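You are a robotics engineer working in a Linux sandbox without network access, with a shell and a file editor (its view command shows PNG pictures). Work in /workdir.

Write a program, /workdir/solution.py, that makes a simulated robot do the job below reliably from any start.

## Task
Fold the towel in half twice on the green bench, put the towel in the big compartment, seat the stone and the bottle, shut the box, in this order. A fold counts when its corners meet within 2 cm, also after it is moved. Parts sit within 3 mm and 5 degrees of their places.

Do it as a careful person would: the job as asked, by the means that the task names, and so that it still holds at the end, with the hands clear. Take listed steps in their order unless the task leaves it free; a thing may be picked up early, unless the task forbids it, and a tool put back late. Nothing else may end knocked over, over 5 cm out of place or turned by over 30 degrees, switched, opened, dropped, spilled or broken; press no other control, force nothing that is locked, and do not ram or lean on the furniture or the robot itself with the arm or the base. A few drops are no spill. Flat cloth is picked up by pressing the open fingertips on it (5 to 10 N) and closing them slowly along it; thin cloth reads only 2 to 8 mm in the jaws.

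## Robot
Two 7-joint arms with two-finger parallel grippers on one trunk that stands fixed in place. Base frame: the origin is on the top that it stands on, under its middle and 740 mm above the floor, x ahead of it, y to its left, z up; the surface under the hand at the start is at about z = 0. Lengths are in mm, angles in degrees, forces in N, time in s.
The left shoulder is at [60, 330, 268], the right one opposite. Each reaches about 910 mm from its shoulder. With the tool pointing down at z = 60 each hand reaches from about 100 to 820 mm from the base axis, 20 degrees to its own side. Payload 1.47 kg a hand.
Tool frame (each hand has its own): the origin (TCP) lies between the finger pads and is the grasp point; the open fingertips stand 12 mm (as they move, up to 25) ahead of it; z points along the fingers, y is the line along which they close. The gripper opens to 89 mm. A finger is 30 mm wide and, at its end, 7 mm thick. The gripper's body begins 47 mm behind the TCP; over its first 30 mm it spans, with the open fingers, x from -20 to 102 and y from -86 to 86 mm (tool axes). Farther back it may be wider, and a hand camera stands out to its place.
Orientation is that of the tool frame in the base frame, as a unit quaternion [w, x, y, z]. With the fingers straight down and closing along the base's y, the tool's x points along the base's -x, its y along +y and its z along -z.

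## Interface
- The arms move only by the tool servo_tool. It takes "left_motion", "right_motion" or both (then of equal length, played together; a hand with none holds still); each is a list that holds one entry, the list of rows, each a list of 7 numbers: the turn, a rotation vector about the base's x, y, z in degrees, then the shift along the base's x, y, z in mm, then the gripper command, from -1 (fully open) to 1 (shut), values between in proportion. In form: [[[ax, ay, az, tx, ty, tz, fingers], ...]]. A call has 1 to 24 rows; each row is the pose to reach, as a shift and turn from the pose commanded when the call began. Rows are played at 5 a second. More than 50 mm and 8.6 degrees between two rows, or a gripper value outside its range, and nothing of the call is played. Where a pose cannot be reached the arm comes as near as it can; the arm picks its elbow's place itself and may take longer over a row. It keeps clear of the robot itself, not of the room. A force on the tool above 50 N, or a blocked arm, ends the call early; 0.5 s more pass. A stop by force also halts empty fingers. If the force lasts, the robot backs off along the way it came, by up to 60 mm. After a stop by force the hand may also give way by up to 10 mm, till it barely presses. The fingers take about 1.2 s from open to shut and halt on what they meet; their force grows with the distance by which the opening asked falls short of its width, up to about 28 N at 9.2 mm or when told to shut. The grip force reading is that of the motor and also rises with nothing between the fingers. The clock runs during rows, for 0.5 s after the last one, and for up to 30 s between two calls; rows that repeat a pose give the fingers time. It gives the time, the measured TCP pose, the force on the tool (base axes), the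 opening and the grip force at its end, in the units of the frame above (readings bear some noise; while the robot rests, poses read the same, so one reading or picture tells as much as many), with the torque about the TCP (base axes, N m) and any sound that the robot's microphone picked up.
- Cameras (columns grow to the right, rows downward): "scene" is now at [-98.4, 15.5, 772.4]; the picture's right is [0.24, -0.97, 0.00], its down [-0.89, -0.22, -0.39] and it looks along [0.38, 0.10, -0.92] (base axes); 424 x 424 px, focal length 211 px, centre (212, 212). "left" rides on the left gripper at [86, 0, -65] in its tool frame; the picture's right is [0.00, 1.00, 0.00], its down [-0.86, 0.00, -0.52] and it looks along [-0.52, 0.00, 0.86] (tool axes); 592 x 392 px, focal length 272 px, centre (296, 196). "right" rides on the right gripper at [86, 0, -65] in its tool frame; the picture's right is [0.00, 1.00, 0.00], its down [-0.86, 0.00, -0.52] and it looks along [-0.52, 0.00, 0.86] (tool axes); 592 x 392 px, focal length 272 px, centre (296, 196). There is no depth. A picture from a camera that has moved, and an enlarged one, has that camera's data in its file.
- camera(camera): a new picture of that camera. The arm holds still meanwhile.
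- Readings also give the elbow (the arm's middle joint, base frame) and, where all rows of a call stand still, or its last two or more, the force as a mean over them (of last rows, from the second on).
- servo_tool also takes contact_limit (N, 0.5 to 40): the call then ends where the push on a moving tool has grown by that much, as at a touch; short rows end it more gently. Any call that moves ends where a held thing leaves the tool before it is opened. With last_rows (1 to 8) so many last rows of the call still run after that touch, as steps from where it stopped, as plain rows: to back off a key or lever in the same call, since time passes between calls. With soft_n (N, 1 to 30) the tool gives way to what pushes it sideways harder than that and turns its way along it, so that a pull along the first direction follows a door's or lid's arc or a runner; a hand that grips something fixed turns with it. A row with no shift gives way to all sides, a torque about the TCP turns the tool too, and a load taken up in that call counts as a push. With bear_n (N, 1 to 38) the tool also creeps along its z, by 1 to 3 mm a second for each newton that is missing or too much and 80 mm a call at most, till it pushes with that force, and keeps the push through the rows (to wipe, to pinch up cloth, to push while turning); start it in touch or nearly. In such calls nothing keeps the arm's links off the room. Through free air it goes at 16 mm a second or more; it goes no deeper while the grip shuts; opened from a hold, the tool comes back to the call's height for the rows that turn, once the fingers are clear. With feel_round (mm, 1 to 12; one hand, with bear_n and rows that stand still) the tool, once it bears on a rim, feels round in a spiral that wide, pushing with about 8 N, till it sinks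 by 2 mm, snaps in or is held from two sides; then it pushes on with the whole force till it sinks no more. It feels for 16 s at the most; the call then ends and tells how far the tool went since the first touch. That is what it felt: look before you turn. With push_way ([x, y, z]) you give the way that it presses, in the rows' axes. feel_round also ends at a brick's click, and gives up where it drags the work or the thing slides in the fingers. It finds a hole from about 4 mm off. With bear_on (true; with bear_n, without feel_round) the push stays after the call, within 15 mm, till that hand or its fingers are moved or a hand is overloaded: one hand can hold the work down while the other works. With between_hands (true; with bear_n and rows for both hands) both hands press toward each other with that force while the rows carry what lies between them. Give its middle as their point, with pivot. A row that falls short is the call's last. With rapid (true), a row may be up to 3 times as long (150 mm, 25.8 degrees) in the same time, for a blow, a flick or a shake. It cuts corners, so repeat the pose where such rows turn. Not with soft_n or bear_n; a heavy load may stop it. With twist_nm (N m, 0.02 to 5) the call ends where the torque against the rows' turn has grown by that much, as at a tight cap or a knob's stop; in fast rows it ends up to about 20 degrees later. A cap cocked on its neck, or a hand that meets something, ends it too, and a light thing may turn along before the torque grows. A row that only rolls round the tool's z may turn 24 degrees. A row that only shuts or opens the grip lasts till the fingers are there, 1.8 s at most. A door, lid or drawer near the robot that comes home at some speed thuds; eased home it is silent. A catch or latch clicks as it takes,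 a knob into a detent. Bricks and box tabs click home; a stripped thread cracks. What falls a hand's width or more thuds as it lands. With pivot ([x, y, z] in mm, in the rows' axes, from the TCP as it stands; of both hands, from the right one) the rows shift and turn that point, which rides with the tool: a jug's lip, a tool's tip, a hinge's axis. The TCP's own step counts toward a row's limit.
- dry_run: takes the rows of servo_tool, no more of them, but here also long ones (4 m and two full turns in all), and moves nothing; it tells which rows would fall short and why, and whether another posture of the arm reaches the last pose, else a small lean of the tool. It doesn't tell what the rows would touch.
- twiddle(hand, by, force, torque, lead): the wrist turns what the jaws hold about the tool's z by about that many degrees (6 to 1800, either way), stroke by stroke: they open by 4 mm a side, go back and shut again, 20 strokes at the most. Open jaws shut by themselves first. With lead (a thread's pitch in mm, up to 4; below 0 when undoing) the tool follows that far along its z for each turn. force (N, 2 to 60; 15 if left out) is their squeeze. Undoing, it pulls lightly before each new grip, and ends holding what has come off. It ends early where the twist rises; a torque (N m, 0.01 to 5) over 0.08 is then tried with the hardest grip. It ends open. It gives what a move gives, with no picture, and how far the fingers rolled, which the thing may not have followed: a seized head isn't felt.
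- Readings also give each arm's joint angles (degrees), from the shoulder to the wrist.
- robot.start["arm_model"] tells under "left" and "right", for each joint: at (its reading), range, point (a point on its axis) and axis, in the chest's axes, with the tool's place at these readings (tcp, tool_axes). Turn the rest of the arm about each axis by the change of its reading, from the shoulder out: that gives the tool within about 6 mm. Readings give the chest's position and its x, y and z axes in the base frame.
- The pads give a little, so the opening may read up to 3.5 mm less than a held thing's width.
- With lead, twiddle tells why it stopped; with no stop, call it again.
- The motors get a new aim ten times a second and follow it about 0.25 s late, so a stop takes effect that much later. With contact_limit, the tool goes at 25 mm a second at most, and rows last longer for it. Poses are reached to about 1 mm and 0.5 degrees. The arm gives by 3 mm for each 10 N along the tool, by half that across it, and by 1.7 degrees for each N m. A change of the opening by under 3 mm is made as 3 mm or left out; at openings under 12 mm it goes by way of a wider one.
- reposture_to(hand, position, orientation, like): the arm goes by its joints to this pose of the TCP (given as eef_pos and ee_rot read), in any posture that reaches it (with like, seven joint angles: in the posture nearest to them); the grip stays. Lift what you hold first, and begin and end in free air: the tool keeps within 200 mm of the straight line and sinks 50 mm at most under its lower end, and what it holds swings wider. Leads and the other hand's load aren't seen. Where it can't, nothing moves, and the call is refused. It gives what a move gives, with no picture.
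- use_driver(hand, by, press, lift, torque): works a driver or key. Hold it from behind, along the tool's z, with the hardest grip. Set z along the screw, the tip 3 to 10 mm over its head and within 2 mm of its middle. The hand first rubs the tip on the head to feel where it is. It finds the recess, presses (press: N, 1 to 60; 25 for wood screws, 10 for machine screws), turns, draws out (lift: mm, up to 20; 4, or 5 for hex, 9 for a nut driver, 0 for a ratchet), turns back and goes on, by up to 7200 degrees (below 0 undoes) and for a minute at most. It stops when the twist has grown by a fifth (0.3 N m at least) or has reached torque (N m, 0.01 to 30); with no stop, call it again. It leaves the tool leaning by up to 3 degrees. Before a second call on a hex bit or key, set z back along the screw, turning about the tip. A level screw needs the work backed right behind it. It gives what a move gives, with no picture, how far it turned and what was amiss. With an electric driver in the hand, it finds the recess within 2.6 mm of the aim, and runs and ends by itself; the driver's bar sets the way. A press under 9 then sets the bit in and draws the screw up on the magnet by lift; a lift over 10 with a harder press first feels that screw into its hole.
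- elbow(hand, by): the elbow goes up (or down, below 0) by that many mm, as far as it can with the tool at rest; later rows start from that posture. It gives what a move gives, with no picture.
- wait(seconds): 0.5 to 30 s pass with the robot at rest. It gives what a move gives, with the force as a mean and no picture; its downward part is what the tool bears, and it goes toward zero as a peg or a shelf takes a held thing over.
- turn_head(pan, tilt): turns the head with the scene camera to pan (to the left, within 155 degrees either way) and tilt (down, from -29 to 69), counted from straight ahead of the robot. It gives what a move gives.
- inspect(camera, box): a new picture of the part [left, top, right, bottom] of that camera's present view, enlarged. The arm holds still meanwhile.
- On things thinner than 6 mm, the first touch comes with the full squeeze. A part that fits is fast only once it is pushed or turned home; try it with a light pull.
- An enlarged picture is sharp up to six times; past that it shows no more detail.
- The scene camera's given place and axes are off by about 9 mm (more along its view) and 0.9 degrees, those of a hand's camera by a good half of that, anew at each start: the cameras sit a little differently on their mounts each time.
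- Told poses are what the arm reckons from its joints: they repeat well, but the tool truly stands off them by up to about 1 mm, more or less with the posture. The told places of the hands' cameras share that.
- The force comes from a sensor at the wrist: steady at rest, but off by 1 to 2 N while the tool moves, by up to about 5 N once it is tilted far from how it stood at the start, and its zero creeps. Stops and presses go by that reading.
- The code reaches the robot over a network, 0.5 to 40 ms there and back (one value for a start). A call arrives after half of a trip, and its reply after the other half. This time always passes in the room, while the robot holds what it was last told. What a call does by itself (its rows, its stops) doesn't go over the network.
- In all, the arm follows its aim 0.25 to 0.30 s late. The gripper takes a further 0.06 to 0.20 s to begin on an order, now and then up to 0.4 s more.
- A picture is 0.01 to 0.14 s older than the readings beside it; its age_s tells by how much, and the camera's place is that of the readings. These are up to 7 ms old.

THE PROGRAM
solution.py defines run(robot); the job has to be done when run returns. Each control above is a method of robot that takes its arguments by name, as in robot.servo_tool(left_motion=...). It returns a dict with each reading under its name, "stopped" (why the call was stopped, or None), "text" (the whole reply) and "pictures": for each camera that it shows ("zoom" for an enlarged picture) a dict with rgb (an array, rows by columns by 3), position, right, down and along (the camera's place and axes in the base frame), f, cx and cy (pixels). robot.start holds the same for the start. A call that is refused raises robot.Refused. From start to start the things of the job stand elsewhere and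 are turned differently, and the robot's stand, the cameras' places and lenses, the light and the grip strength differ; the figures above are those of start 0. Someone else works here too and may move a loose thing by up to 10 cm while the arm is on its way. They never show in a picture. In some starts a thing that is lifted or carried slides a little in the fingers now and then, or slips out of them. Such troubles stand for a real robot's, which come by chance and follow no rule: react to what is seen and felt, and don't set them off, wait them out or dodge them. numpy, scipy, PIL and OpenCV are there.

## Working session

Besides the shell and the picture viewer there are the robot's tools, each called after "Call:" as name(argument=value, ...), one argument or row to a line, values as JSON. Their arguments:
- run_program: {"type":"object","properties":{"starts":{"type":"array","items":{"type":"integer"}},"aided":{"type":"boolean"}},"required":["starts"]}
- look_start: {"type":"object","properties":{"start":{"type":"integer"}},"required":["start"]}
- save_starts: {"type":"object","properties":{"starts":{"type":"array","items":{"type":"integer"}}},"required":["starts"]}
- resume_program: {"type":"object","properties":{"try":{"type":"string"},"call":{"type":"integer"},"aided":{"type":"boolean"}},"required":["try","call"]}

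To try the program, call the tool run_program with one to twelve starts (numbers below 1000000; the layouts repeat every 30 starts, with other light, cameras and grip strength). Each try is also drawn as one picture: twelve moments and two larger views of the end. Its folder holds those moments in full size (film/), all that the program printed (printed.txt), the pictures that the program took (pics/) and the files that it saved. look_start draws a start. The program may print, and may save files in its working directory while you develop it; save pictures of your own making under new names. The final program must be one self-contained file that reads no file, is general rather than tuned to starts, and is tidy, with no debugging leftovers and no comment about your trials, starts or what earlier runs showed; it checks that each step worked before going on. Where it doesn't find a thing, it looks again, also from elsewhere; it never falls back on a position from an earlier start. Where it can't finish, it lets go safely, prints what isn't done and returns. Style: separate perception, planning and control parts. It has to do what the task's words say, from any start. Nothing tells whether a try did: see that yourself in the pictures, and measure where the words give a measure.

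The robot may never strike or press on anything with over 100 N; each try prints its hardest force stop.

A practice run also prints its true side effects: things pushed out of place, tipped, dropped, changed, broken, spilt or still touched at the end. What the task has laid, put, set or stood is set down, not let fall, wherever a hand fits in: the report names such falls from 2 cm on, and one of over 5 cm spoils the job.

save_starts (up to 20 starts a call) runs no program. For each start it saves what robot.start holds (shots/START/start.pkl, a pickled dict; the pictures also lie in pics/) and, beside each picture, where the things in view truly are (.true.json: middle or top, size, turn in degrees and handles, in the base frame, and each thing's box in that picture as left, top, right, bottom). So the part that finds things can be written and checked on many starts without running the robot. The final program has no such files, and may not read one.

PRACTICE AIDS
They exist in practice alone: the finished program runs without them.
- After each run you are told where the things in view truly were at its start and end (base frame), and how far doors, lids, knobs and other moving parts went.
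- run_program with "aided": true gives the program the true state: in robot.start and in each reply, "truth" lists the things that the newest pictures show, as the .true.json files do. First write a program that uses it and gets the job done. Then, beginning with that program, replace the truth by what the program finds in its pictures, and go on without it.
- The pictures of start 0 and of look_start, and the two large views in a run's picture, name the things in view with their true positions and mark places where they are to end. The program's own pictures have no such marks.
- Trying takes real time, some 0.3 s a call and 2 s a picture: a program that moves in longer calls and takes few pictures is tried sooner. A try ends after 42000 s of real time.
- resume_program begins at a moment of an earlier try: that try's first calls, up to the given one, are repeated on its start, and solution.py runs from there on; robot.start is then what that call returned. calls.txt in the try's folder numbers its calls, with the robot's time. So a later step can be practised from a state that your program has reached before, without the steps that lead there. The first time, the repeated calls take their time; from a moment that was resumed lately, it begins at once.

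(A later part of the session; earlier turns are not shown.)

```bash
cd /workdir && cat src/d_towel.py src/b_view.py; cat dev/res.py dev/side.py dev/e10.py dev/seen.py
```

```text
# ======================================================================================
# Perception: the towel
# ======================================================================================

def blurred(image, width):
    return cv2.GaussianBlur(image, (0, 0), float(width))


def grain_of(view, point):
    """The fine pattern that a view shows on things as far away as `point`, with the same contrast all over."""
    pixel = view.pixel_size(point)
    shade = np.log(view.rgb @ np.float32([1.0, 0.6, 0.0]) + 8)
    grain = blurred(shade, 0.7 / pixel) - blurred(shade, 2.5 / pixel)
    return grain / np.sqrt(blurred(grain ** 2, 2.0 / pixel) + 1e-6)


class Relief:
    """The height of what lies on a part of the bench: that at which the grain of several views agrees."""

    LEVELS = np.arange(-6.0, 56.0)

    def __init__(self, views, grid):
        self.grid = grid
        grains = [grain_of(view, at_height(grid.points.mean((0, 1)), 0.0)) for view in views]
        shown = ([grid.show(view, grain, level) for view, grain in zip(views, grains)] for level in self.LEVELS)
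        accord = np.array([np.mean([a * b for a, b in itertools.combinations(sheets, 2)], axis=0) for sheets in shown])
        bare = np.all([grid.show(view, view.material("bench"), 0.0) > 0.99 for view in views], axis=0)
        near, wide = (np.array([blurred(sheet, width / grid.cell) for sheet in accord]) for width in (3.0, 7.0))
        smooth = ndimage.gaussian_filter1d(near + ndimage.maximum_filter1d(wide, 5, axis=0), 0.8, axis=0)
        peak = smooth[1:-1].argmax(0) + 1
        below, best, above = (np.take_along_axis(smooth, peak[None] + step, 0)[0] for step in (-1, 0, 1))
        heights = self.LEVELS[peak] + np.clip((above - below) / np.maximum(4 * best - 2 * below - 2 * above, 1e-6), -1, 1)
        self.heights = ndimage.median_filter(heights, 5) - self._ground(accord, ndimage.binary_erosion(bare, iterations=6))

    def _ground(self, accord, bare):
        """The plane on which the bare bench seems to lie."""
        offsets = self.grid.points - self.grid.points.mean((0, 1))
        terms, sectors = at_height(offsets / 300, 1.0), heading(offsets) // 30
        patches = [patch for patch in (bare & (sectors == sector) for sector in range(-6, 6)) if patch.sum() > 300]
        profiles = [accord[:13, patch].mean(1) for patch in patches]
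        levels = [np.average(self.LEVELS[:13], weights=(profile - 0.6 * profile.max()).clip(1e-9)) for profile in profiles]
        rows = np.reshape([terms[patch].mean(0) for patch in patches], (-1, 3))
        return terms @ least_squares(lambda plane: np.r_[rows @ plane - levels, 0.2 * plane], np.zeros(3), loss="soft_l1", f_scale=0.4).x

    def at(self, points):
        return self.grid.read(self.heights, points)


def crossing(first, second):
    """Where the straight lines through two runs of points meet."""
    (a, u), (b, v) = ((points.mean(0), np.linalg.svd(points - points.mean(0))[2][0]) for points in (first, second))
    return a + u * np.linalg.lstsq(np.stack([u, -v], 1), b - a, rcond=None)[0][0]


@dataclass
class Corner:
    """A corner of the towel's outline; `merit` is near 1 if it is shaped like one of the cloth's own, lying flat."""
    index: int
    point: np.ndarray
    inward: float
    merit: float


class Towel:
    """The towel as some views show it from above. Its outline runs anticlockwise with a point every millimetre."""

    def __init__(self, views, bench):
        self.views = views
        grid = Grid(bench.centre, np.ptp(bench.corners(), axis=0) / 2, 1.25)
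        bare, cover = (np.any([grid.show(view, view.material(name), 1.5) > 0.5 for view in views], axis=0) for name in ("bench", "towel"))
        cover = ndimage.binary_opening(cover & ~bare & (bench.distance(grid.points) < -8), iterations=2)
        contours = cv2.findContours(ndimage.binary_dilation(cover).astype(np.uint8), cv2.RETR_EXTERNAL, cv2.CHAIN_APPROX_NONE)[0]
        self.area = max(map(cv2.contourArea, contours), default=0.0) * grid.cell ** 2
        if self.area < 3000:
            raise Trouble("the towel is not in view")
        points = ndimage.gaussian_filter1d(grid.place(max(contours, key=cv2.contourArea)[::-1, 0]), 1.5, axis=0, mode="wrap")
        lengths = np.r_[0, np.cumsum(norm(np.diff(points, axis=0)))]
        self.outline = np.stack([np.interp(np.arange(0, lengths[-1]), lengths, values) for values in points.T], -1)
        self.prism = bounding_rect(self.outline, 50.0)
        self.free = grid.read(bare, self.outline - 4 * direction(self.inward(np.arange(len(self.outline)), 4))) > 0.5

    @cached_property
    def relief(self):
        low, high = self.outline.min(0), self.outline.max(0)
        return Relief(self.views[:3], Grid((low + high) / 2, (high - low) / 2 + 40, 1.1))

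    def at(self, index):
        return self.outline[np.asarray(index, int) % len(self.outline)]

    def inward(self, index, reach=15):
        return heading(left_of(self.at(index + reach) - self.at(index - reach)))

    def depth_inside(self, point):
        return cv2.pointPolygonTest(self.outline.astype(np.float32), tuple(map(float, point[:2])), True)

    def thinness(self, frame):
        """Near 1 if the cloth round a frame is a single layer on the bench."""
        patch = Rect(frame[:2], frame[2], (22.0, 26.0)).lattice(4)
        return 1 / (1 + (max(np.percentile(self.relief.at(patch), 60) - 2.5, 0.0) / 3.5) ** 2)

    def bend(self, index, reach):
        return wrap(self.inward(index + reach // 2 + 2, reach // 2) - self.inward(index - reach // 2 - 2, reach // 2))

    def straight_run(self, index, way):
        """How far the outline runs straight from a corner on, forwards (way 1) or backwards (-1)."""
        for length in range(20, 320, 5):
            points = self.at(index + way * np.arange(5, length))
            if np.abs((points - points[0]) @ left_of(unit(points[-1] - points[0]))).max() > 1.5 + length / 50:
                break
        return length - 5

    def smooth_run(self, index, way):
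        """How far the outline runs from a corner on before it has a kink, as where an edge dives under a fold."""
        lengths = np.arange(25, 320)
        return int(lengths[(np.abs(self.bend(index + way * lengths, 10)) > 33) | (lengths == 319)][0])

    @cached_property
    def corners(self):
        bends = self.bend(np.arange(len(self.outline)), 16)
        corners = []
        for index in np.flatnonzero((bends > 45) & (bends == ndimage.maximum_filter1d(bends, 31, mode="wrap"))):
            runs = [self.straight_run(index, way) for way in (-1, 1)]
            legs = [self.at(index + way * np.arange(5, min(run, 45))) for way, run in zip((-1, 1), runs)]
            point, ways = crossing(*legs), [unit(leg[-1] - leg[0]) for leg in legs]
            angle = np.degrees(np.arccos(ways[0] @ ways[1]))
            faults = [(angle - 90) / (14 if angle > 90 else 40), max(norm(point - self.at(index)) - 3, 0) / 6,
                      *(max(1 - run / 50, 0) for run in runs), 3 * (1 - self.free.take(index + np.arange(-30, 31), mode="wrap").mean())]
            corners.append(Corner(index, point, heading(sum(ways)), 1 / (1 + np.square(faults).sum())))
        return sorted(corners, key=lambda corner: -corner.merit)

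    def corner_near(self, point, inward, reach):
        """The corner that lies near a point and opens about that way, or None."""
        return next((corner for corner in self.corners if corner.merit > 0.1
                     and norm(corner.point - point) < reach and abs(wrap(corner.inward - inward)) < 30), None)

    def seen_from(self, frame):
        return Rect(frame[:2], frame[2], (0, 0)).inward(self.outline)

    def edge_ahead(self, frame, lane):
        """How far ahead of a frame the cloth begins, within `lane` to either side; negative if the frame lies on it."""
        ahead, aside = self.seen_from(frame).T
        facing = np.abs(wrap(self.inward(np.arange(len(ahead)), 6) - frame[2])) < 50
        chosen = self.free & facing & (np.abs(aside) < lane)
        if chosen.sum() < 8:
            raise Trouble("an edge of the towel is not where it should be")
        return np.median(ahead[chosen])

    def square_corner(self, guess):
        """The frame at which two edges would meet; like the `guess`, it faces into the cloth between them."""
        ahead = [self.edge_ahead(placed(placed(guess, 0.0, 0.0, 45 * side), 0.0, -40.0 * side), 25.0) for side in (1, -1)]
        return placed(guess, (ahead[0] + ahead[1]) / np.sqrt(2), (ahead[0] - ahead[1]) / np.sqrt(2))

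    def is_seen_by(self, view):
        """Whether a later view still shows the outline where it was."""
        shift = 8 * direction(self.inward(np.arange(len(self.outline))))
        inner, outer = (view.project(at_height(self.outline + side * shift, 1.5)) for side in (1, -1))
        towel, bench = view.material("towel"), view.material("bench")
        right, wrong = view.sample(towel, inner) * view.sample(bench, outer), view.sample(bench, inner)
        return right @ self.free + 10 > 0.7 * wrong @ self.free


# ======================================================================================
# Perception: cameras and colours
# ======================================================================================

class View:
    """One picture with its camera. `mount` corrects the told camera pose: a shift and a turn in its own axes."""

    def __init__(self, picture, mount, bench_tint=None):
        self.rgb = np.asarray(picture["rgb"], np.float32)
        self.linear = self.rgb ** 2 / 255
        self.greenness = self.linear[..., 1] - self.linear[..., 0]
        self.focal = float(picture["f"])
        self.middle = np.array([picture["cx"], picture["cy"]], float) - 0.5
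        axes = np.array([picture["right"], picture["down"], picture["along"]], float).T
        self.told = Pose(np.array(picture["position"], float), Rotation.from_matrix(axes).as_matrix())
        self.pose = self.told.then(Pose(mount[:3], turn_matrix(mount[3:])))
        logs = np.log(cv2.GaussianBlur(self.rgb, (0, 0), 0.6) + 4.0)
        colours = np.stack([logs[..., 0] - logs[..., 1], logs[..., 1] - logs[..., 2], logs.mean(-1)], -1)
        self.bench_tint = self._bench_tint(colours, bench_tint)
        self.colours = colours - self.bench_tint

    @staticmethod
    def _bench_tint(colours, earlier):
        green = (colours[..., 0] < -0.15) & (colours[..., 1] > 0.08) & (colours[..., 1] < 0.45) & (colours[..., 2] > 3.5)
        if green.mean() > 0.03:
            return np.median(colours[green], axis=0)
        return np.array([-0.28, 0.27, 4.6], np.float32) if earlier is None else earlier

    def mounted(self, mount):
        view = copy.copy(self)
        view.pose = self.told.then(Pose(mount[:3], turn_matrix(mount[3:])))
        return view

    def project(self, points):
        local = self.pose.inward(points)
        depth = np.where(local[..., 2:] > 1.0, local[..., 2:], 1e-3)
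        return self.middle + self.focal * local[..., :2] / depth

    def rays(self, pixels):
        flat = (np.asarray(pixels, float) - self.middle) / self.focal
        return unit(np.concatenate([flat, np.ones(flat.shape[:-1] + (1,))], -1) @ self.pose.axes.T)

    def on_plane(self, pixels, z):
        rays = self.rays(pixels)
        return self.pose.point + rays * (z - self.pose.point[2]) / np.minimum(rays[..., 2:], -1e-3)

    def holds(self, pixels, border=1.0):
        size = np.array(self.rgb.shape[1::-1]) - 1
        return ((pixels >= border) & (pixels <= size - border)).all(-1)

    def sample(self, image, pixels, outside=0.0):
        pixels = np.clip(pixels, -1e4, 1e4).astype(np.float32)
        sheet = pixels.reshape(-1, pixels.shape[-2], 2)
        values = cv2.remap(np.asarray(image, np.float32), sheet, None, cv2.INTER_LINEAR,
                           borderMode=cv2.BORDER_CONSTANT, borderValue=(outside,) * 3)
        return values.reshape(pixels.shape[:-1] + np.shape(image)[2:])

    def pixel_size(self, point):
        return self.pose.inward(point)[..., 2] / self.focal

    def material(self, name):
        """Mask of a material, told by its colour against that of the bench top."""
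        red, yellow, light = np.moveaxis(self.colours, -1, 0)
        if name == "bench":
            return (red < 0.14) & (np.abs(yellow) < 0.2)
        if name == "towel":
            return (red > 0.42) & (yellow < -0.04 + 0.1 * (red - 0.9).clip(0)) & (light > -1.7)
        if name == "wood":
            return (red > 0.3) & (red < 0.62) & (yellow > -0.02) & (light > -1.0)
        if name == "stone":
            return (red > 0.58) & (yellow > 0.09) & (light > -1.2)
        if name == "dark":
            return (light < -0.75) & (red > 0.1) & (red < 0.7)
        if name == "finger":
            return ndimage.binary_opening((red > 0.1) & (red < 0.45) & (light < -0.3), iterations=3)
        if name == "grey":
            return (red > 0.14) & (red < 0.42) & (yellow < -0.1)
        return (red > 0.14) & (red < 0.44) & (yellow < 0.03) & (light > -0.1)


class Grid:
    """Square cells on a level plane, for looking at the bench from straight above."""

    def __init__(self, centre, half_size, cell):
        self.cell = cell
        self.origin = np.asarray(centre, float)[:2] - half_size
        counts = np.ceil(2 * np.broadcast_to(half_size, 2) / cell).astype(int) + 1
        self.points = self.place(np.stack(np.meshgrid(np.arange(counts[0]), np.arange(counts[1])), -1))

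    def place(self, cells):
        return self.origin + np.asarray(cells, float) * self.cell

    def cells(self, points):
        return (np.asarray(points, float)[..., :2] - self.origin) / self.cell

    def show(self, view, image, z, outside=0.0):
        return view.sample(image, view.project(at_height(self.points, z)), outside)

    def read(self, image, points, outside=0.0):
        cells = self.cells(points)
        return ndimage.map_coordinates(np.asarray(image, float), [cells[..., 1], cells[..., 0]], order=1, cval=outside)
import os, json, fcntl
def pop_variant():
    with open('/workdir/dev/queue.json', 'r+') as f:
        fcntl.flock(f, fcntl.LOCK_EX); q = json.load(f); v = q.pop(0); f.seek(0); f.truncate(); json.dump(q, f)
    return v
def restore(robot, path):
    d = pickle.load(open('/workdir/runs/' + path, 'rb'))
    place = _S['place'] = Workplace(Spy(robot))
    place.bench, place.wall = Rect(**d['bench']), d['wall']
    place.things = {n: Thing(n, Pose(**p)) for n, p in d['things'].items()}
    place.eyes.mounts = d['mounts']
    for t in robot.start.get('truth') or []: _S['truth'][t['name']] = t
    return place, d['stroke'] and (Stroke(**d['stroke'][0]), d['stroke'][1])
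def keep(place, stroke=None, station=None):
    pickle.dump(dict(bench=vars(place.bench), wall=place.wall, things={n: vars(t.pose) for n, t in place.things.items()}, mounts=place.eyes.mounts, stroke=stroke and (vars(stroke), station)), open(f"s{_S['calls']:03d}.pkl", 'wb'))
def KK(): return np.array(_S['truth']['towel']['own_corners'], float)
def tw(tag, frame=None, out=print):
    t = _S['truth'].get('towel'); K = KK(); D = norm(K[:, None] - K)
    L = K if frame is None else np.c_[Rect(frame[:2], frame[2], (0, 0)).inward(K), K[:, 2]]
    out(tag, 'top', int(t['top_z']), str(L.round().astype(int).tolist()).replace(' ', ''), *np.sort(D[np.triu_indices(4, 1)]).round().astype(int)[[1, 5]])
FILM = []
def snap(place, hand, box=None, tag=''):
    r = place.arms.robot
    out = r.inspect(camera=hand, box=box) if box else r.camera(camera=hand)
    im = np.ascontiguousarray(list(out['pictures'].values())[0]['rgb']).astype(np.uint8)
    im = cv2.resize(im, (int(im.shape[1] * 300 / im.shape[0]), 300), interpolation=cv2.INTER_AREA)
    cv2.putText(im, tag, (4, 14), 0, 0.5, (255, 255, 0)); FILM.append(im)
    ims = FILM + [np.zeros_like(FILM[0])] * (-len(FILM) % 4); w = max(i.shape[1] for i in ims)
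    ims = [np.pad(i, ((0, 0), (0, w - i.shape[1]), (0, 0))) for i in ims]
    cv2.imwrite('strip.png', np.vstack([np.hstack(ims[i:i + 4]) for i in range(0, len(ims), 4)])[..., ::-1])
def side_cam(place, hand, target, az, busy, dist=300.):
    """Puts a hand's camera low, looking at target along heading az (about)."""
    best = None
    for d, p, da in itertools.product((dist, dist + 60, dist - 50), (40, 30, 20), (0, 15, -15, 30, -30, 50, -50)):
        axes = tool_axes(az + da, p); look = axes @ np.array([-0.52, 0, 0.86])
        pose = Pose(target - d * look - axes @ [86., 0, -65.], axes); q = upright_posture(hand, pose)
        if np.isnan(q).any(): continue
        m = min(posture_gap(hand, q, place.room.without('towel'), busy) - 5, posture_margin(hand, q, place.room), arms_gap({hand: q, other(hand): busy}) - 40)
        c = abs(da) + (40 - p) * 2 + abs(d - dist) / 5
        if m > 0 and (best is None or c < best[0]): best = c, q
    if best: place.go(hand, best[1]); place.eyes.look(hand)
    return best and best[0]
def zoom(place, hand, target, r=60., tag=''):
    v = place.eyes.last[hand]; p = v.project(target); k = r / v.pixel_size(target)
    snap(place, hand, [int(x) for x in (max(p[0] - k, 0), max(p[1] - .75 * k, 0), p[0] + k, p[1] + .75 * k)], tag)
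def smooth(place, jaw, frame, V):
    """Anchor finger at frame, the other one sweeps ahead."""
    arms, hand = place.arms, jaw.hand; w0, w1, h = V.get('w0', 14.), V.get('w1', 88.), V.get('sh', 2.5)
    def P(w, z): return jaw.pose(np.r_[placed(frame, w / 2 + 3.5), z, np.degrees(np.arctan2(h, w + 7))], w)
    arms.grip({hand: w0}); arms.move({hand: P(w0, 60.)}); arms.move({hand: P(w0, 22.)}, settle=1); arms.move({hand: P(w0, 7.)}, step=6., contact_limit=5.)
    ws = np.r_[[w0] * 3, np.linspace(w0, w1, 11)[1:], w1]
    arms.play({hand: [P(w, 7.) for w in ws]}, {hand: ws}, bear_n=V.get('sF', 5.))
    arms.move({hand: P(w1, 110.)}, step=20.)
def mk(place, stance):
    f = Folder.__new__(Folder); f.place, f.arms, f.eyes, f.stance = place, place.arms, place.eyes, stance; return f
def best_jaw(place, states, room=None):
    room = room or place.room.without('towel'); out = []
    for jaw in [Jaw(h, s) for h in HANDS for s in (1, -1)]:
        q = upright_posture(jaw.hand, jaw.pose(states[0][0]))
        if not np.isnan(q).any(): out.append((way_margin((jaw,), {jaw.hand: q}, states, room), jaw))
    return max(out, key=lambda o: o[0], default=(-999, None))
def over(place, f, frames, W):
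    jaw = f.stance[0]; hand = jaw.hand
    place.rest(other(hand)); place.rise(hand); place.arms.grip({hand: W}); f.state = np.c_[frames, [90.], [0.]]; place.travel(hand, jaw.pose(f.state[0], W))
def level(f, fr, rub, share=0.):
    arms, hand = f.arms, f.hands[0]; out = []
    f._glide([rub.state(fr, rub.first, 30.0)], 20.0, settle=3); m0 = np.array(arms.reply[hand + '_moment']); f0 = arms.force(hand)
    f._glide([rub.state(fr, rub.first, 3.)], 6.0, contact_limit=6.0)
    for k in range(5):
        f._play([rub.state(fr, rub.first, 3. if k == 0 else 0.)] * 4, bear_n=rub.force)
        F = arms.force(hand) - f0; M = 1000 * (np.array(arms.reply[hand + '_moment']) - m0) - np.cross(-tip_length(rub.first) * UP, F)
        e = M[:2] @ left_of(direction(fr[0, 2])) / max(F[2], 2) / (rub.first / 2 + 3.5); out.append((round(rub.heel, 2), round(float(e), 2), round(float(F[2]))))
        if abs(e - share) < 0.2: break
        rub = replace(rub, heel=rub.heel - 0.6 * float(np.clip(e - share, -1.2, 1.2)))
    print('level', out); return rub
def pinch(place, f, ref, rub, V):
    arms, hand = place.arms, f.hands[0]; lo, hi = V.get('ok', (2.9, 4.5))
    for k in range(V.get('tries', 4)):
        fr = placed(ref, (0, 4, -4, 6, -6)[k], (0, 12, -12, 6, -6)[k])[None]
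        rub = level(f, fr, rub, V.get('share', 0.)); ws = rub.openings[3:]; f._play([rub.state(fr, w, 0.) for w in ws], ws, bear_n=rub.force)
        f._play([f._at_height(4.)] * 3); place.eyes.look(hand); tw(f'bit {arms.width(hand)}', ref)
        if lo < arms.width(hand) < hi or k == V.get('tries', 4) - 1: break
        zoom(place, hand, arms.pose(hand).point, 30., 'jam')
        ws = rub.openings[:1:-1]; f._play([rub.state(fr, w, 1.) for w in ws], ws, bear_n=V.get('rF', 5.)); f._glide([f._at_height(44.)], 20.); place.eyes.look(hand); tw('undone', ref)
    snap(place, hand, None, 'bit'); f._play([f.state])
def ridge(place, ref, V, tag=''):
    arms = place.arms; rub = Rub(V.get('W', 60.), 0., V.get('drift', 0.), V.get('h', 0.), V.get('F', 8.))
    S = lambda a, z, t=0.: np.r_[placed(ref, a), z, t][None]
    way = [S(*k) for k in V['way']]; m, jaw = best_jaw(place, [S(0, 0), *way]); hand = jaw.hand; f = mk(place, (jaw,)); print(jaw, round(m))
    over(place, f, ref[None], rub.first); cam = other(hand); target = at_height(placed(ref, 40.)[:2], 70.)
    c = V.get('side', 1) and side_cam(place, cam, target, ref[2] + 90 * V.get('az', 1), arms.joints(hand), 380.)
    if c is None or not V.get('side', 1): cam = 'scene'; place.eyes.look(cam)
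    pinch(place, f, ref, rub, V)
    for part in V['parts']:
        if len(part) > 2: f._play(way[part[0]:part[1]] + way[part[1] - 1:part[1]], rapid=True)
        else: f._glide(way[part[0]:part[1]], V.get('step', 16.), settle=1)
        zoom(place, cam, target, 150., str(part)); tw(str(part), ref)
    ws = np.linspace(0, V.get('rel', 50.), 6)[1:]; s = f.state; f._play([np.c_[placed(s, w / 2), s[:, 3:]] for w in ws], ws); f._glide([f._at_height(70.)], 15.); snap(place, hand, None, 'rel'); tw('rel', ref); f.let_go()
def run(robot):
  try:
    V = pop_variant()
    place, (stroke, station) = restore(robot, V.get('state', '068_start19/s035.pkl')); arms = place.arms
    T = place.towel = Towel([place.eyes.look(V.get('cam', 'right'))], place.bench)
    K = KK(); near, far = ([2, 3], [0, 1])[::V.get('end', 1)]
    a, b = K[near, :2].mean(0), K[far, :2].mean(0); side = np.sign((T.prism.centre - a) @ left_of(b - a))
    ref = placed(np.r_[(a + b) / 2, heading(b - a)], 0., side * V.get('inset', 70.)); tw('pre', ref)
    ridge(place, ref, V)
    place.find_towel(placed(ref, 70.)[:2]); keep(place, stroke, station); snap(place, [h for h in HANDS if np.abs(arms.joints(h) - resting_posture(h)).max() > 3][0]); print('calls', _S['calls'], ref)
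  except Exception: print(traceback.format_exc()[-400:])
from views import *
import re, lib
lib.note=lambda *a:None
def state(r,n):
    st=pickle.load(open(f'/workdir/runs/{r}/s{n:03d}.pkl','rb')); b=Rect(**st['bench']); th={k:Thing(k,Pose(**p)) for k,p in st['things'].items()}
    pt,nr=st['wall']; room=Room(b,[(pt+20*nr,nr)],{k:t.prism for k,t in th.items()})
    s=st['stroke'] and (Stroke(**st['stroke'][0]),st['stroke'][1])
    return st,room,th,s
def V(r,ns): return [load(f'/workdir/runs/{r}/v{n:03d}.pkl') for n in ns]
def seen_states(r):
    L=open(f'/workdir/runs/{r}/log.txt').read().split('\n'); out=[]
    for f in sorted(glob.glob(f'/workdir/runs/{r}/s[0-9]*.pkl'),key=lambda f:int(os.path.basename(f)[1:-4])):
        n=int(os.path.basename(f)[1:-4]); st=pickle.load(open(f,'rb'))
        if 'views' not in st: continue
        i=[k for k,l in enumerate(L) if l.startswith(f'[{n} ') and 'seen' in l]
        nxt=None
        for l in L[i[0]+1:] if i else []:
            if ' seen' in l: break
            if 'COURSE' in l: nxt=l; break
        bites=eval(re.search(r'(\[\[.*\]\])',nxt)[1]) if nxt else []
        kind=re.search(r"kind='(\w+)'",nxt)[1]+' '+re.search(r"\) (\d+)\.\d+ \[\[",nxt)[1] if nxt else ''
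        out.append((n,st,bites,kind))
    return out
def top(v,c,half=230,cell=1.25,z=1.5):
    g=Grid(c,half,cell); im=np.ascontiguousarray(np.clip(g.show(v,v.rgb,z)*1.3,0,255).astype(np.uint8)[::-1]); H=im.shape[0]
    def P(p): q=g.cells(np.asarray(p,float)); q[...,1]=H-1-q[...,1]; return q.round().astype(np.int32) if q.ndim>1 else tuple(int(x) for x in q.round())
    return im,P
def hmap(R,c,half=200,cell=1.25,top=40):
    g=Grid(c,half,cell); h=R.at(g.points)[::-1]
    return np.ascontiguousarray(cv2.applyColorMap((np.sqrt(np.clip((h+1)/top,0,1))*255).astype(np.uint8),cv2.COLORMAP_TURBO)[...,::-1])
if __name__=='__main__':
  ims=[]; H='h' in sys.argv
  for r in [a for a in sys.argv[1:] if a!='h']:
    r,_,only=r.partition(':')
    for n,st,bites,kind in seen_states(r):
        if only and str(n) not in only.split(','): continue
        views=V(r,st['views'])
        try: T=Towel(views,Rect(**st['bench']))
        except Trouble: continue
        im,P=top(views[2],T.prism.centre,220,1.55); L=[im]
        if H:
            hm=hmap(T.relief,T.prism.centre,220,1.55); m=np.zeros(hm.shape[:2],np.uint8); cv2.fillPoly(m,[P(T.outline)],1); L.append(hm*m[...,None])
        for c in T.corners[:5]: cv2.circle(im,P(c.point),3,(0,255,255)); cv2.putText(im,f'{min(c.merit,.9):.1f}'[1:],P(c.point),0,0.4,(255,255,255))
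        for k in views[0].truth.get('towel',{}).get('own_corners',[]): cv2.circle(im,P(k),2,(255,255,0),-1)
        for b in bites: cv2.line(im,P(placed(np.array(b),-20)[:2]),P(placed(np.array(b),20)[:2]),(0,0,255),2)
        cv2.putText(im,f'{r[9:]}:{n} {kind}',(3,14),0,0.5,(255,255,0)); ims+=L
  save(ims,6)
```

```bash
cd /workdir && cat src/a_head.py && ls dev runs | tr '\n' ' '
```

```text
"""Fold the towel twice, pack the cleaning kit and shut its box.

Lengths are in mm and angles in degrees, in the robot's base frame, unless a name says otherwise.
The file has four parts: perception (pictures to poses), planning (poses to motions),
control (motions to robot calls) and the job, which ties them together step by step.
"""
import contextlib
import copy
import itertools
import re
from dataclasses import dataclass, field, replace
from functools import cached_property

import cv2
import numpy as np
from scipy import ndimage
from scipy.optimize import least_squares
from scipy.spatial.transform import Rotation

HANDS = ("left", "right")
UP = np.array([0.0, 0.0, 1.0])
FULL_OPENING = 89.0


class Trouble(Exception):
    """A step did not work out; the caller may look again and retry."""


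# ======================================================================================
# Geometry shared by all parts
# ======================================================================================

def other(hand):
    return HANDS[hand == "left"]


def unit(vector):
    vector = np.asarray(vector, float)
    return vector / np.maximum(np.linalg.norm(vector, axis=-1, keepdims=True), 1e-9)


def norm(vector):
    return np.linalg.norm(vector, axis=-1)


def heading(vector):
    vector = np.asarray(vector, float)
    return np.degrees(np.arctan2(vector[..., 1], vector[..., 0]))


def direction(angle):
    angle = np.radians(angle)
    return np.stack([np.cos(angle), np.sin(angle)], -1)


def left_of(vector):
    vector = np.asarray(vector, float)
    return np.stack([-vector[..., 1], vector[..., 0]], -1)


def wrap(angle, period=360.0):
    return (angle + period / 2) % period - period / 2


def at_height(xy, z):
    xy = np.asarray(xy, float)[..., :2]
    return np.concatenate([xy, np.broadcast_to(z, xy.shape[:-1])[..., None]], -1)


def placed(frames, along, across=0.0, turned=0.0):
    """The frames that lie ahead of and to the left of the given ones. A frame on the bench is (x, y, facing)."""
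    ahead = direction(frames[..., 2])
    return np.concatenate([frames[..., :2] + along * ahead + across * left_of(ahead), frames[..., 2:3] + turned], -1)


def moved(frame, origin, goals):
    """Where a frame gets to if it goes along with one that moves from `origin` to `goals`."""
    return placed(goals, *Rect(origin[:2], origin[2], (0, 0)).inward(frame), frame[2] - origin[2])


def turn(axis, angle):
    """Rotation matrices about the axis 0, 1 or 2, for one angle or an array of angles."""
    angle = np.radians(angle)
    i, j = (axis + 1) % 3, (axis + 2) % 3
    matrix = np.zeros(np.shape(angle) + (3, 3))
    matrix[..., axis, axis] = 1.0
    matrix[..., i, i] = matrix[..., j, j] = np.cos(angle)
    matrix[..., j, i] = np.sin(angle)
    matrix[..., i, j] = -matrix[..., j, i]
    return matrix


def turn_vector(matrix):
    return Rotation.from_matrix(matrix).as_rotvec(degrees=True)


def turn_matrix(vector):
    return Rotation.from_rotvec(vector, degrees=True).as_matrix()


FINGERS_DOWN = np.diag([-1.0, 1.0, -1.0])


def tool_axes(yaw, pitch=0.0, roll=0.0):
    """Fingers down with the camera on the side opposite to `yaw`; a positive pitch leans the wrist that way too."""
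    return turn(2, yaw) @ turn(0, roll) @ turn(1, pitch) @ FINGERS_DOWN


def tip_length(opening):
    """How far the fingertips stand ahead of the tool's origin; the fingers swing on links of 55 mm."""
    return np.sqrt(55.0 ** 2 - (opening / 2 - 9.0) ** 2) - 30.0


@dataclass
class Pose:
    point: np.ndarray
    axes: np.ndarray

    def shifted(self, shift):
        return Pose(self.point + shift, self.axes)

    def at(self, z):
        return Pose(at_height(self.point, z), self.axes)

    def outward(self, local):
        return self.point + np.asarray(local, float) @ self.axes.T

    def inward(self, points):
        return (np.asarray(points, float) - self.point) @ self.axes

    def then(self, local):
        return Pose(self.point + (self.axes @ local.point[..., None])[..., 0], self.axes @ local.axes)

    def __getitem__(self, index):
        return Pose(self.point[index], self.axes[index])

    def inverse(self):
        return Pose(-self.point @ self.axes, self.axes.T)


@dataclass
class Rect:
    """An upright prism on the bench: a rectangle with its first side along `yaw`, grown all round by `rim`."""
    centre: np.ndarray
    yaw: float
    size: tuple
    height: float = 0.0
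    rim: float = 0.0

    def outward(self, local):
        local = np.asarray(local, float)
        along = direction(self.yaw)
        return self.centre + local[..., :1] * along + local[..., 1:2] * left_of(along)

    def inward(self, points):
        along = direction(self.yaw)
        return (np.asarray(points, float)[..., :2] - self.centre) @ np.stack([along, left_of(along)], 1)

    def corners(self):
        return self.outward(np.array([[1, 1], [-1, 1], [-1, -1], [1, -1]]) * (np.array(self.size) / 2 + self.rim))

    def lattice(self, spacing):
        steps = [np.linspace(-side / 2, side / 2, int(side / spacing) + 2) for side in self.size]
        return self.outward(np.stack(np.meshgrid(*steps), -1).reshape(-1, 2))

    def distance(self, points):
        """Signed distance from the outline, negative inside."""
        along, across = np.moveaxis(np.abs(self.inward(points)) - np.array(self.size) / 2, -1, 0)
        return np.sqrt(along.clip(0) ** 2 + across.clip(0) ** 2) + np.maximum(along, across).clip(max=0) - self.rim


def disc(centre, radius, height=0.0):
    return Rect(np.asarray(centre, float)[:2], 0.0, (0.0, 0.0), height, radius)


def bounding_rect(points, height=0.0):
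    centre, size, yaw = cv2.minAreaRect(np.asarray(points, np.float32)[:, :2].copy())
    if size[0] < size[1]:
        size, yaw = size[::-1], yaw + 90
    return Rect(np.array(centre), yaw, size, height)


def cuboid(length, width, low, high):
    return np.array(list(itertools.product((-length / 2, length / 2), (-width / 2, width / 2), (low, high))))


def drum(radius, low, high):
    return np.concatenate([at_height(radius * direction(np.arange(0, 360, 15)), z) for z in (low, high)])


# ======================================================================================
# The things of the job and the fixed parts of the robot
# ======================================================================================

BOTTLE_BODY, BOTTLE_CAP = drum(13.9, 0, 30.5), drum(6.9, 35, 44.3)
HULLS = {"box": cuboid(202, 264, 0, 62), "shut box": cuboid(202, 264, 0, 67), "lid": cuboid(202, 264, 6, 11),
         "stone": cuboid(75, 25, 0, 25), "bottle": np.r_[BOTTLE_BODY, BOTTLE_CAP]}
KNOB = drum(15, 11, 39)
BOX_WALL, BOX_FLOOR, INSERT_TOP = 7.0, 6.0, 20.0
COMPARTMENT = Rect(np.array([0.0, -31.0]), 0.0, (188.0, 188.0))
SEATS = {"stone": (37.6, 88.15, 8.0), "bottle": (-50.05, 89.9, 8.0), "lid": (0.0, 0.0, 56.0)}
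POCKETS = {"stone": cuboid(76.6, 26.4, 12, 12) + SEATS["stone"], "bottle": drum(14.8, 12, 12) + SEATS["bottle"]}
TOWEL_SIDE = 300.0
SHOULDER = {"left": np.array([60.0, 330.0, 268.0]), "right": np.array([60.0, -330.0, 268.0])}
FEET = [disc((x, side * 330), radius, height) for x, radius, height in ((60, 63, 14), (60, 50, 268), (-15, 25, 60))
        for side in (1, -1)] + [disc((0, 0), 46, 100)]


@dataclass
class Thing:
    """A rigid thing; its pose is that of the middle of its underside."""
    name: str
    pose: Pose

    @property
    def upright(self):
        return self.pose.axes[2, 2] > 0.9

    @property
    def yaw(self):
        return float(heading(self.pose.axes[:, 0 if self.upright else 2]))

    @property
    def prism(self):
        points = self.pose.outward(np.r_[HULLS[self.name], KNOB] if self.name == "lid" else HULLS[self.name])
        return bounding_rect(points, points[:, 2].max())

    @property
    def centre(self):
        return self.prism.centre

    @property
    def floor(self):
        """The height of what it rests on."""
        return self.pose.point[2] - (0.0 if self.upright else 14.0)

    @property
    def skin(self):
        """Points all over its top and its underside."""
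        low = self.pose.outward(HULLS[self.name])[:, 2].min()
        return np.concatenate([at_height(self.prism.lattice(45), z) for z in (low, self.prism.height)])


def standing(xy, yaw, z=0.0):
    return Pose(at_height(xy, z), turn(2, yaw))


def lying(xy, yaw, z=0.0):
    """The pose of the bottle on its side, with its middle over `xy` and its cap towards `yaw`."""
    return Pose(at_height(xy - 22.5 * direction(yaw), z + 14.0), turn(2, yaw) @ turn(1, 90))
dev: __pycache__ bite.py bite2.py build.py calib.py calib2.py calib3.py calib4.py cat.py chk.py cloth.py colors.py course9.pkl cu.py data e1.py e10.py e11.py e12.py e2.py e3.py e4.py e5.py e6.py e7.py e8.py e9.py ed.py edge1.py fake.py feas.py heap.py iklog.pkl iktest.py last.sh lib.py logs.sh m.png m1.png m2.png maps.png maps.py maps2.py mont.py p1.py p2.py queue.json res.py rigid.py sc1.py seen.py show.py side.py space.py st1.py st2.py st3.py stow.py survey.py survey0.png survey1.png t1.py t2.py t3.py t4.py t5.py t6.py tail.py towels.png truth.py tw0.py tw1.py tw2.py views.py x1.py xl2.py xlib.py  runs: 002_start1 003_start0 004_start0 005_start0 006_start4 007_start4 008_start0 009_start0 010_start7 011_start19 012_start19 013_start19 014_start19 015_start19 016_start19 017_start19 018_start19 019_start19 020_start19 021_start19 022_start19 023_start19 024_start19 025_start19 026_start19 027_start19 028_start19 029_start19 030_start19 031_start19 032_start19 033_start0 033_start13 033_start3 034_start0 034_start2 034_start4 034_start5 035_start1 035_start10 035_start11 035_start12 035_start13 035_start14 035_start17 035_start19 035_start3 035_start6 035_start7 035_start8 036_start17 036_start19 037_start1 037_start10 037_start11 037_start13 037_start17 037_start19 037_start7 037_start8 038_start0 038_start1 038_start11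 038_start14 038_start16 038_start17 038_start18 038_start2 038_start5 038_start7 038_start8 038_start9 039_start19 039_start4 040_start19 041_start19 042_start19 043_start19 044_start19 045_start19 046_start19 047_start19 048_start19 049_start19 050_start19 051_start19 052_start19 053_start19 054_start19 055_start19 056_start19 057_start19 058_start19 059_start19 060_start19 061_start19 062_start19 063_start19 064_start19 065_start19 066_start19 067_start19 068_start19 069_start19 070_start19 071_start19 072_start19 073_start19 074_start19 075_start19 076_start19 077_start19 078_start19 079_start19 080_start0 080_start1 080_start2 080_start4 081_start19 082_start19 083_start19 084_start19 085_start19 086_start19 087_start19 088_start19 089_start19 090_start19 091_start0 091_start1 091_start2 091_start3 091_start5 091_start7 092_start0 092_start1 092_start2 092_start5 093_start0 093_start12 093_start15 093_start17 093_start2 093_start3 093_start5 093_start8 094_start12 095_start17 
```

```bash
cd /workdir && cat > dev/e20.py <<'EOF'
def probe(place, jaw, frame, forces=(4.,), tilt=0., z0=30.):
    arms, hand = place.arms, jaw.hand
    P = lambda z: jaw.pose(np.r_[frame, z, tilt], 0.)
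    arms.move({hand: P(z0)}, settle=3); f0 = arms.force(hand)[2]
    arms.move({hand: P(-4.)}, step=6., contact_limit=2.5)
    out = []
    for F in forces:
        arms.play({hand: [arms.aim[hand]] * 5}, bear_n=F)
        tip = arms.pose(hand).outward([0, 0, tip_length(0.)])
        out.append((round(float(tip[2]), 2), round(float(arms.force(hand)[2] - f0), 1)))
    arms.move({hand: P(z0)})
    return out
def run(robot):
  try:
    V = pop_variant()
    place, _ = restore(robot, V['state']); arms = place.arms
    cam = [h for h in HANDS if np.abs(arms.joints(h) - resting_posture(h)).max() > 3][0]
    T = place.towel = Towel([place.eyes.look(cam)], place.bench)
    K = KK(); p = K[V.get('k', [0, 1, 2, 3]), :2].mean(0); ref = np.r_[p, heading(T.prism.centre - p)]
    ref[2] = T.prism.yaw + 45 + 90 * np.round((ref[2] - T.prism.yaw - 45) / 90); ref = T.square_corner(ref); tw('pre', ref)
    S = lambda a: np.r_[placed(ref, a), 0, 0][None]
    m, jaw = best_jaw(place, [S(-30), S(100)]); f = mk(place, (jaw,)); over(place, f, ref[None], 0.)
    for d in V['ds']:
        t0 = time.time(); print(d, probe(place, jaw, placed(ref, d - 7.), V.get('F', (3., 6.))), round(time.time() - t0))
    arms.shift(jaw.hand, 100 * UP); snap(place, jaw.hand); tw('post', ref)
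  except Exception: print(traceback.format_exc()[-400:])
EOF
echo '[{"state":"073_start19/s029.pkl","ds":[-15,5,10,15,20,30,45,70,100]}]' > dev/queue.json; python3 dev/build.py dev/tail.py dev/res.py dev/side.py dev/e10.py dev/e20.py; python3 dev/chk.py
```

```text
(no output)
```

Call:
resume_program(
  try="073_start19",
  call=160,
  aided=true,
)

```text
start 19: the program ran to its end; ended at 419 s after 50 calls; force stops 0; side effects: none; picture: runs/096_start19/film.png
truly, at the start (base frame, mm): towel middle [291.0, -171.0, 14.0], its own corners [[273.0, -173.0, 1.0], [237.0, -217.0, 13.0], [243.0, -240.0, 10.0], [372.0, -79.0, 1.0]], 30% lying open; green bench top [314.0, -164.0, 0.0], turned -87.0 degrees; cleaning kit box middle [255.0, -574.0, 31.0], turned -89.0 degrees; oilstone middle [37.0, 219.0, 13.0], turned 171.0 degrees; dropper bottle middle [377.0, -21.0, 23.0], turned -50.0 degrees; kit box lid middle [258.0, 199.0, 20.0], turned 176.0 degrees
truly, at the end (base frame, mm): towel middle [314.0, -221.0, 4.0], its own corners [[339.0, -316.0, 6.0], [349.0, -317.0, 3.0], [341.0, -321.0, 3.0], [341.0, -323.0, 1.0]], 27% lying open; green bench top [314.0, -164.0, 0.0], turned -87.0 degrees; big compartment top [224.0, -575.0, 6.0], turned -89.0 degrees; cleaning kit box middle [255.0, -574.0, 31.0], turned -89.0 degrees; oilstone middle [37.0, 219.0, 13.0], turned 171.0 degrees; kit box lid middle [258.0, 199.0, 20.0], turned 176.0 degrees
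pre top 26 [[13,5,19],[6,-4,12],[7,5,6],[3,5,3]] 11 18
-15 [(-0.16, 3.6), (-0.16, 6.6)] 6
5 [(0.94, 3.4), (0.64, 9.8)] 18
10 [(2.04, 3.2), (1.94, 5.0)] 19
15 [(2.94, 3.1), (2.64, 5.5)] 17
20 [(4.34, 3.5), (4.04, 6.0)] 19
30 [(4.54, 4.8), (4.44, 5.7)] 25
45 [(5.24, 2.7), (4.74, 6.1)] 21
70 [(3.64, 2.2), (3.34, 5.8)] 23
100 [(3.54, 3.5), (3.24, 7.0)] 22
post top 22 [[8,3,6],[4,-6,3],[3,2,3],[1,3,1]] 6 10
```

```bash
cd /workdir && cat dev/cu.py dev/views.py; grep -h -A14 "kind='flip'" runs/093_start*/log.txt | grep -E "flip shift|LANDED|TOWEL|bitten|TROUBLE" | cut -c1-170 | head -60; grep -l "kind='flip'" runs/093_start*/log.txt
```

```text
from seen import *
def closeups(r):
    for l in open(f'/workdir/runs/{r}/log.txt'):
        m=re.search(r'CLOSEUP (\w+) (\[.*?\]) (\[.*\])',l)
        if m: yield m[1],eval(m[2]),np.array(eval(m[3]))
if __name__=='__main__':
  ims=[]
  for r in sys.argv[2:]:
    for kind,ns,tips in closeups(r):
        if kind not in sys.argv[1]: continue
        vs=V(r,ns); K=np.array(vs[0].truth['towel']['own_corners'],float); p=K[norm(K[:,:2]-tips[:2]).argmin()]; c=placed(np.r_[p[:2],tips[2]],35.)[:2]
        R=Relief(vs[:3],Grid(c,75,0.6)); im,P=top(vs[2],c,75,0.53,z=8); hm=hmap(R,c,75,0.53,50)
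        for k in K:
            q=vs[2].on_plane(vs[2].project(k),8.); cv2.circle(im,P(q),2,(255,255,0),-1); cv2.putText(im,f'{k[2]:.0f}',P(q),0,0.35,(255,255,255)); cv2.circle(hm,P(k),2,(255,255,255),-1)
        cv2.putText(im,f'{r[9:]}:{ns[0]} {kind}',(3,14),0,0.5,(255,255,0)); ims+=[im,hm]
  save(ims,6)
from truth import *
import pickle,glob,sys,os
np.set_printoptions(precision=2,suppress=True,linewidth=200)
def load(f):
    d=pickle.load(open(f,'rb')); v=View(d['pic'],d['mount']); v.d=d
    v.truth={t['name']:t for t in d['truth'] or []}
    v.tool={h:Pose(np.array(p),np.array(a)) for h,(p,a,w) in d['tool'].items()}; v.width={h:w for h,(p,a,w) in d['tool'].items()}
    v.cam=d['cam']; v.file=f
    return v
def run_views(r):
    return [load(f) for f in sorted(glob.glob(f'/workdir/runs/{r}/v*.pkl'))]
def true_thing(v,n):
    t=v.truth.get(NAMES[n])
    return t and Thing(n,standing(t['centre'],t['yaw'],t['centre'][2]-t['size'][2]/2))
def save(ims,cols=3,out='/workdir/dev/m.png'):
    h=max(i.shape[0] for i in ims); w=max(i.shape[1] for i in ims)
    ims=[np.pad(i,((0,h-i.shape[0]),(0,w-i.shape[1]),(0,0))) for i in ims]
    while len(ims)%cols: ims.append(np.zeros_like(ims[0]))
    cv2.imwrite(out,np.vstack([np.hstack(ims[i:i+cols]) for i in range(0,len(ims),cols)])[...,::-1])
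[303 598s] bitten [(11.5, 23.7)]
[305 602s] flip shift [-9.1  2.9  0. ]
[305 602s] TOWEL aim open 0.26 top 92.0 [[-107, 40, 58], [-94, 28, 78], [-11, 11, 12], [-3, 16, 11]] dist [9, 17, 85, 92, 100, 106]
[307 604s] LANDED 3.71 262.62
[309 606s] LANDED 0.07 270.04
[312 610s] TOWEL wipe open 0.27 top 30.0 [[-22, 6, 17], [-16, 8, 16], [-19, 12, 3], [-14, 14, 2]] dist [5, 6, 6, 6, 6, 11]
[319 623s] TOWEL wipe open 0.26 top 23.0 [[-29, 6, 17], [-22, 8, 14], [-25, 12, 2], [-21, 14, 1]] dist [4, 6, 6, 7, 7, 11]
[338 646s] TOWEL seen flip open 0.27 top 23.0 [[-32, 5, 17], [-25, 8, 14], [-28, 12, 2], [-24, 14, 1]] dist [4, 6, 6, 8, 8, 11]
[286 526s] bitten [(5.7, 14.1)]
[288 530s] flip shift [-3.9  5.   0. ]
[288 530s] TOWEL aim open 0.26 top 102.0 [[-97, 32, 90], [-92, 17, 102], [-3, 9, 5], [-4, 5, 4]] dist [4, 16, 88, 90, 96, 97]
[290 532s] LANDED 7.65 264.0
[292 534s] LANDED 3.76 279.3
[294 536s] LANDED 0.43 286.81
[297 542s] TOWEL wipe open 0.27 top 30.0 [[8, 12, 23], [19, 4, 5], [10, 9, 2], [8, 8, 1]] dist [2, 3, 4, 10, 11, 13]
[304 554s] TOWEL wipe open 0.26 top 27.0 [[4, 13, 24], [13, 8, 3], [5, 11, 2], [3, 9, 1]] dist [1, 3, 4, 9, 10, 10]
[323 577s] TOWEL seen flip open 0.27 top 26.0 [[17, 9, 20], [13, 5, 1], [5, 11, 2], [4, 10, 1]] dist [2, 6, 10, 10, 12, 13]
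[362 690s] bitten [(3.6, 23.0)]
[364 694s] flip shift [-6.3 -7.1  0. ]
[364 694s] TOWEL aim open 0.26 top 99.0 [[-17, -5, 9], [-84, -30, 88], [-93, -18, 99], [-5, -9, 11]] dist [13, 15, 72, 77, 82, 88]
[366 697s] LANDED 31.02 267.52
[368 699s] TROUBLE an edge of the towel is not where it should be
[384 718s] TOWEL seen halve open 0.26 top 45.0 [[-3, 154, 10], [19, 183, 21], [-1, 146, 20], [0, 163, 9]] dist [8, 9, 17, 28, 36, 42]
[660 1310s] bitten [(6.5, 8.2)]
[662 1314s] flip shift [-0.6 -5.3  0. ]
[662 1314s] TOWEL aim open 0.26 top 90.0 [[-95, 36, 87], [-93, 25, 90], [-13, 4, 3], [-2, -1, 3]] dist [11, 12, 83, 88, 95, 100]
[664 1316s] LANDED 4.49 265.89
[666 1319s] LANDED 2.16 274.88
[668 1321s] LANDED 0.69 279.2
[671 1326s] TOWEL wipe open 0.26 top 47.0 [[-51, 41, 47], [-36, 23, 44], [-30, 1, 2], [-19, -3, 3]] dist [11, 23, 23, 31, 45, 54]
[678 1338s] TOWEL wipe open 0.25 top 91.0 [[-58, 24, 91], [-33, 13, 83], [-32, 1, 3], [-20, -3, 3]] dist [12, 12, 21, 27, 35, 46]
[699 1367s] TOWEL seen flip open 0.26 top 52.0 [[-32, 6, 52], [-28, -2, 43], [-33, 2, 2], [-23, -2, 3]] dist [4, 5, 7, 9, 11, 12]
[292 561s] bitten [(8.8, 22.5)]
[294 565s] flip shift [-2.5 -4.2  0. ]
[294 565s] TOWEL aim open 0.26 top 94.0 [[-107, 47, 82], [-11, 0, 2], [-1, 0, 1], [-108, 52, 85]] dist [5, 10, 107, 110, 116, 119]
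[296 568s] LANDED 0.32 267.03
[299 574s] TOWEL wipe open 0.26 top 38.0 [[-74, 31, 19], [1, 1, 3], [8, 1, 1], [-88, 59, 5]] dist [7, 31, 81, 87, 106, 112]
[307 586s] TOWEL wipe open 0.26 top 29.0 [[6, 17, 28], [-3, 0, 2], [4, 0, 1], [-60, 75, 17]] dist [7, 17, 19, 88, 94, 99]
[328 610s] TOWEL seen flip open 0.26 top 27.0 [[6, 16, 27], [-4, -1, 2], [3, -1, 1], [-59, 74, 13]] dist [7, 17, 20, 87, 93, 97]
runs/093_start12/log.txt
runs/093_start17/log.txt
runs/093_start2/log.txt
runs/093_start5/log.txt
runs/093_start8/log.txt
```

```bash
cd /workdir/dev && cat > fl.py <<'EOF'
from seen import *
ims=[]
for r in sys.argv[1:]:
    L=open(f'/workdir/runs/{r}/log.txt').read().split('\n')
    for i,l in enumerate(L):
        if 'flip shift' not in l: continue
        n=int(l[1:].split()[0]); fs=[f for f in sorted(glob.glob(f'/workdir/runs/{r}/v*.pkl'),key=lambda f:int(os.path.basename(f)[1:-4])) if n-9<int(os.path.basename(f)[1:-4])<n+22]
        fs=[fs[0],fs[1],fs[2],fs[-2],fs[-1]]
        for f in fs:
            v=load(f); im=cv2.resize(np.clip(v.rgb*1.3,0,255).astype(np.uint8),(340,225),interpolation=cv2.INTER_AREA); s=340/v.rgb.shape[1]
            for k in v.truth.get('towel',{}).get('own_corners',[]): cv2.circle(im,tuple(int(x) for x in np.clip(v.project(np.array(k))*s,-999,999)),2,(255,255,0),-1)
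            cv2.putText(im,r[9:]+':'+os.path.basename(f)[1:-4],(3,14),0,0.5,(255,255,0)); ims.append(im)
save(ims,5)
EOF
python3 fl.py 093_start12 093_start17 093_start2 093_start5 093_start8
```

```text
(no output)
```

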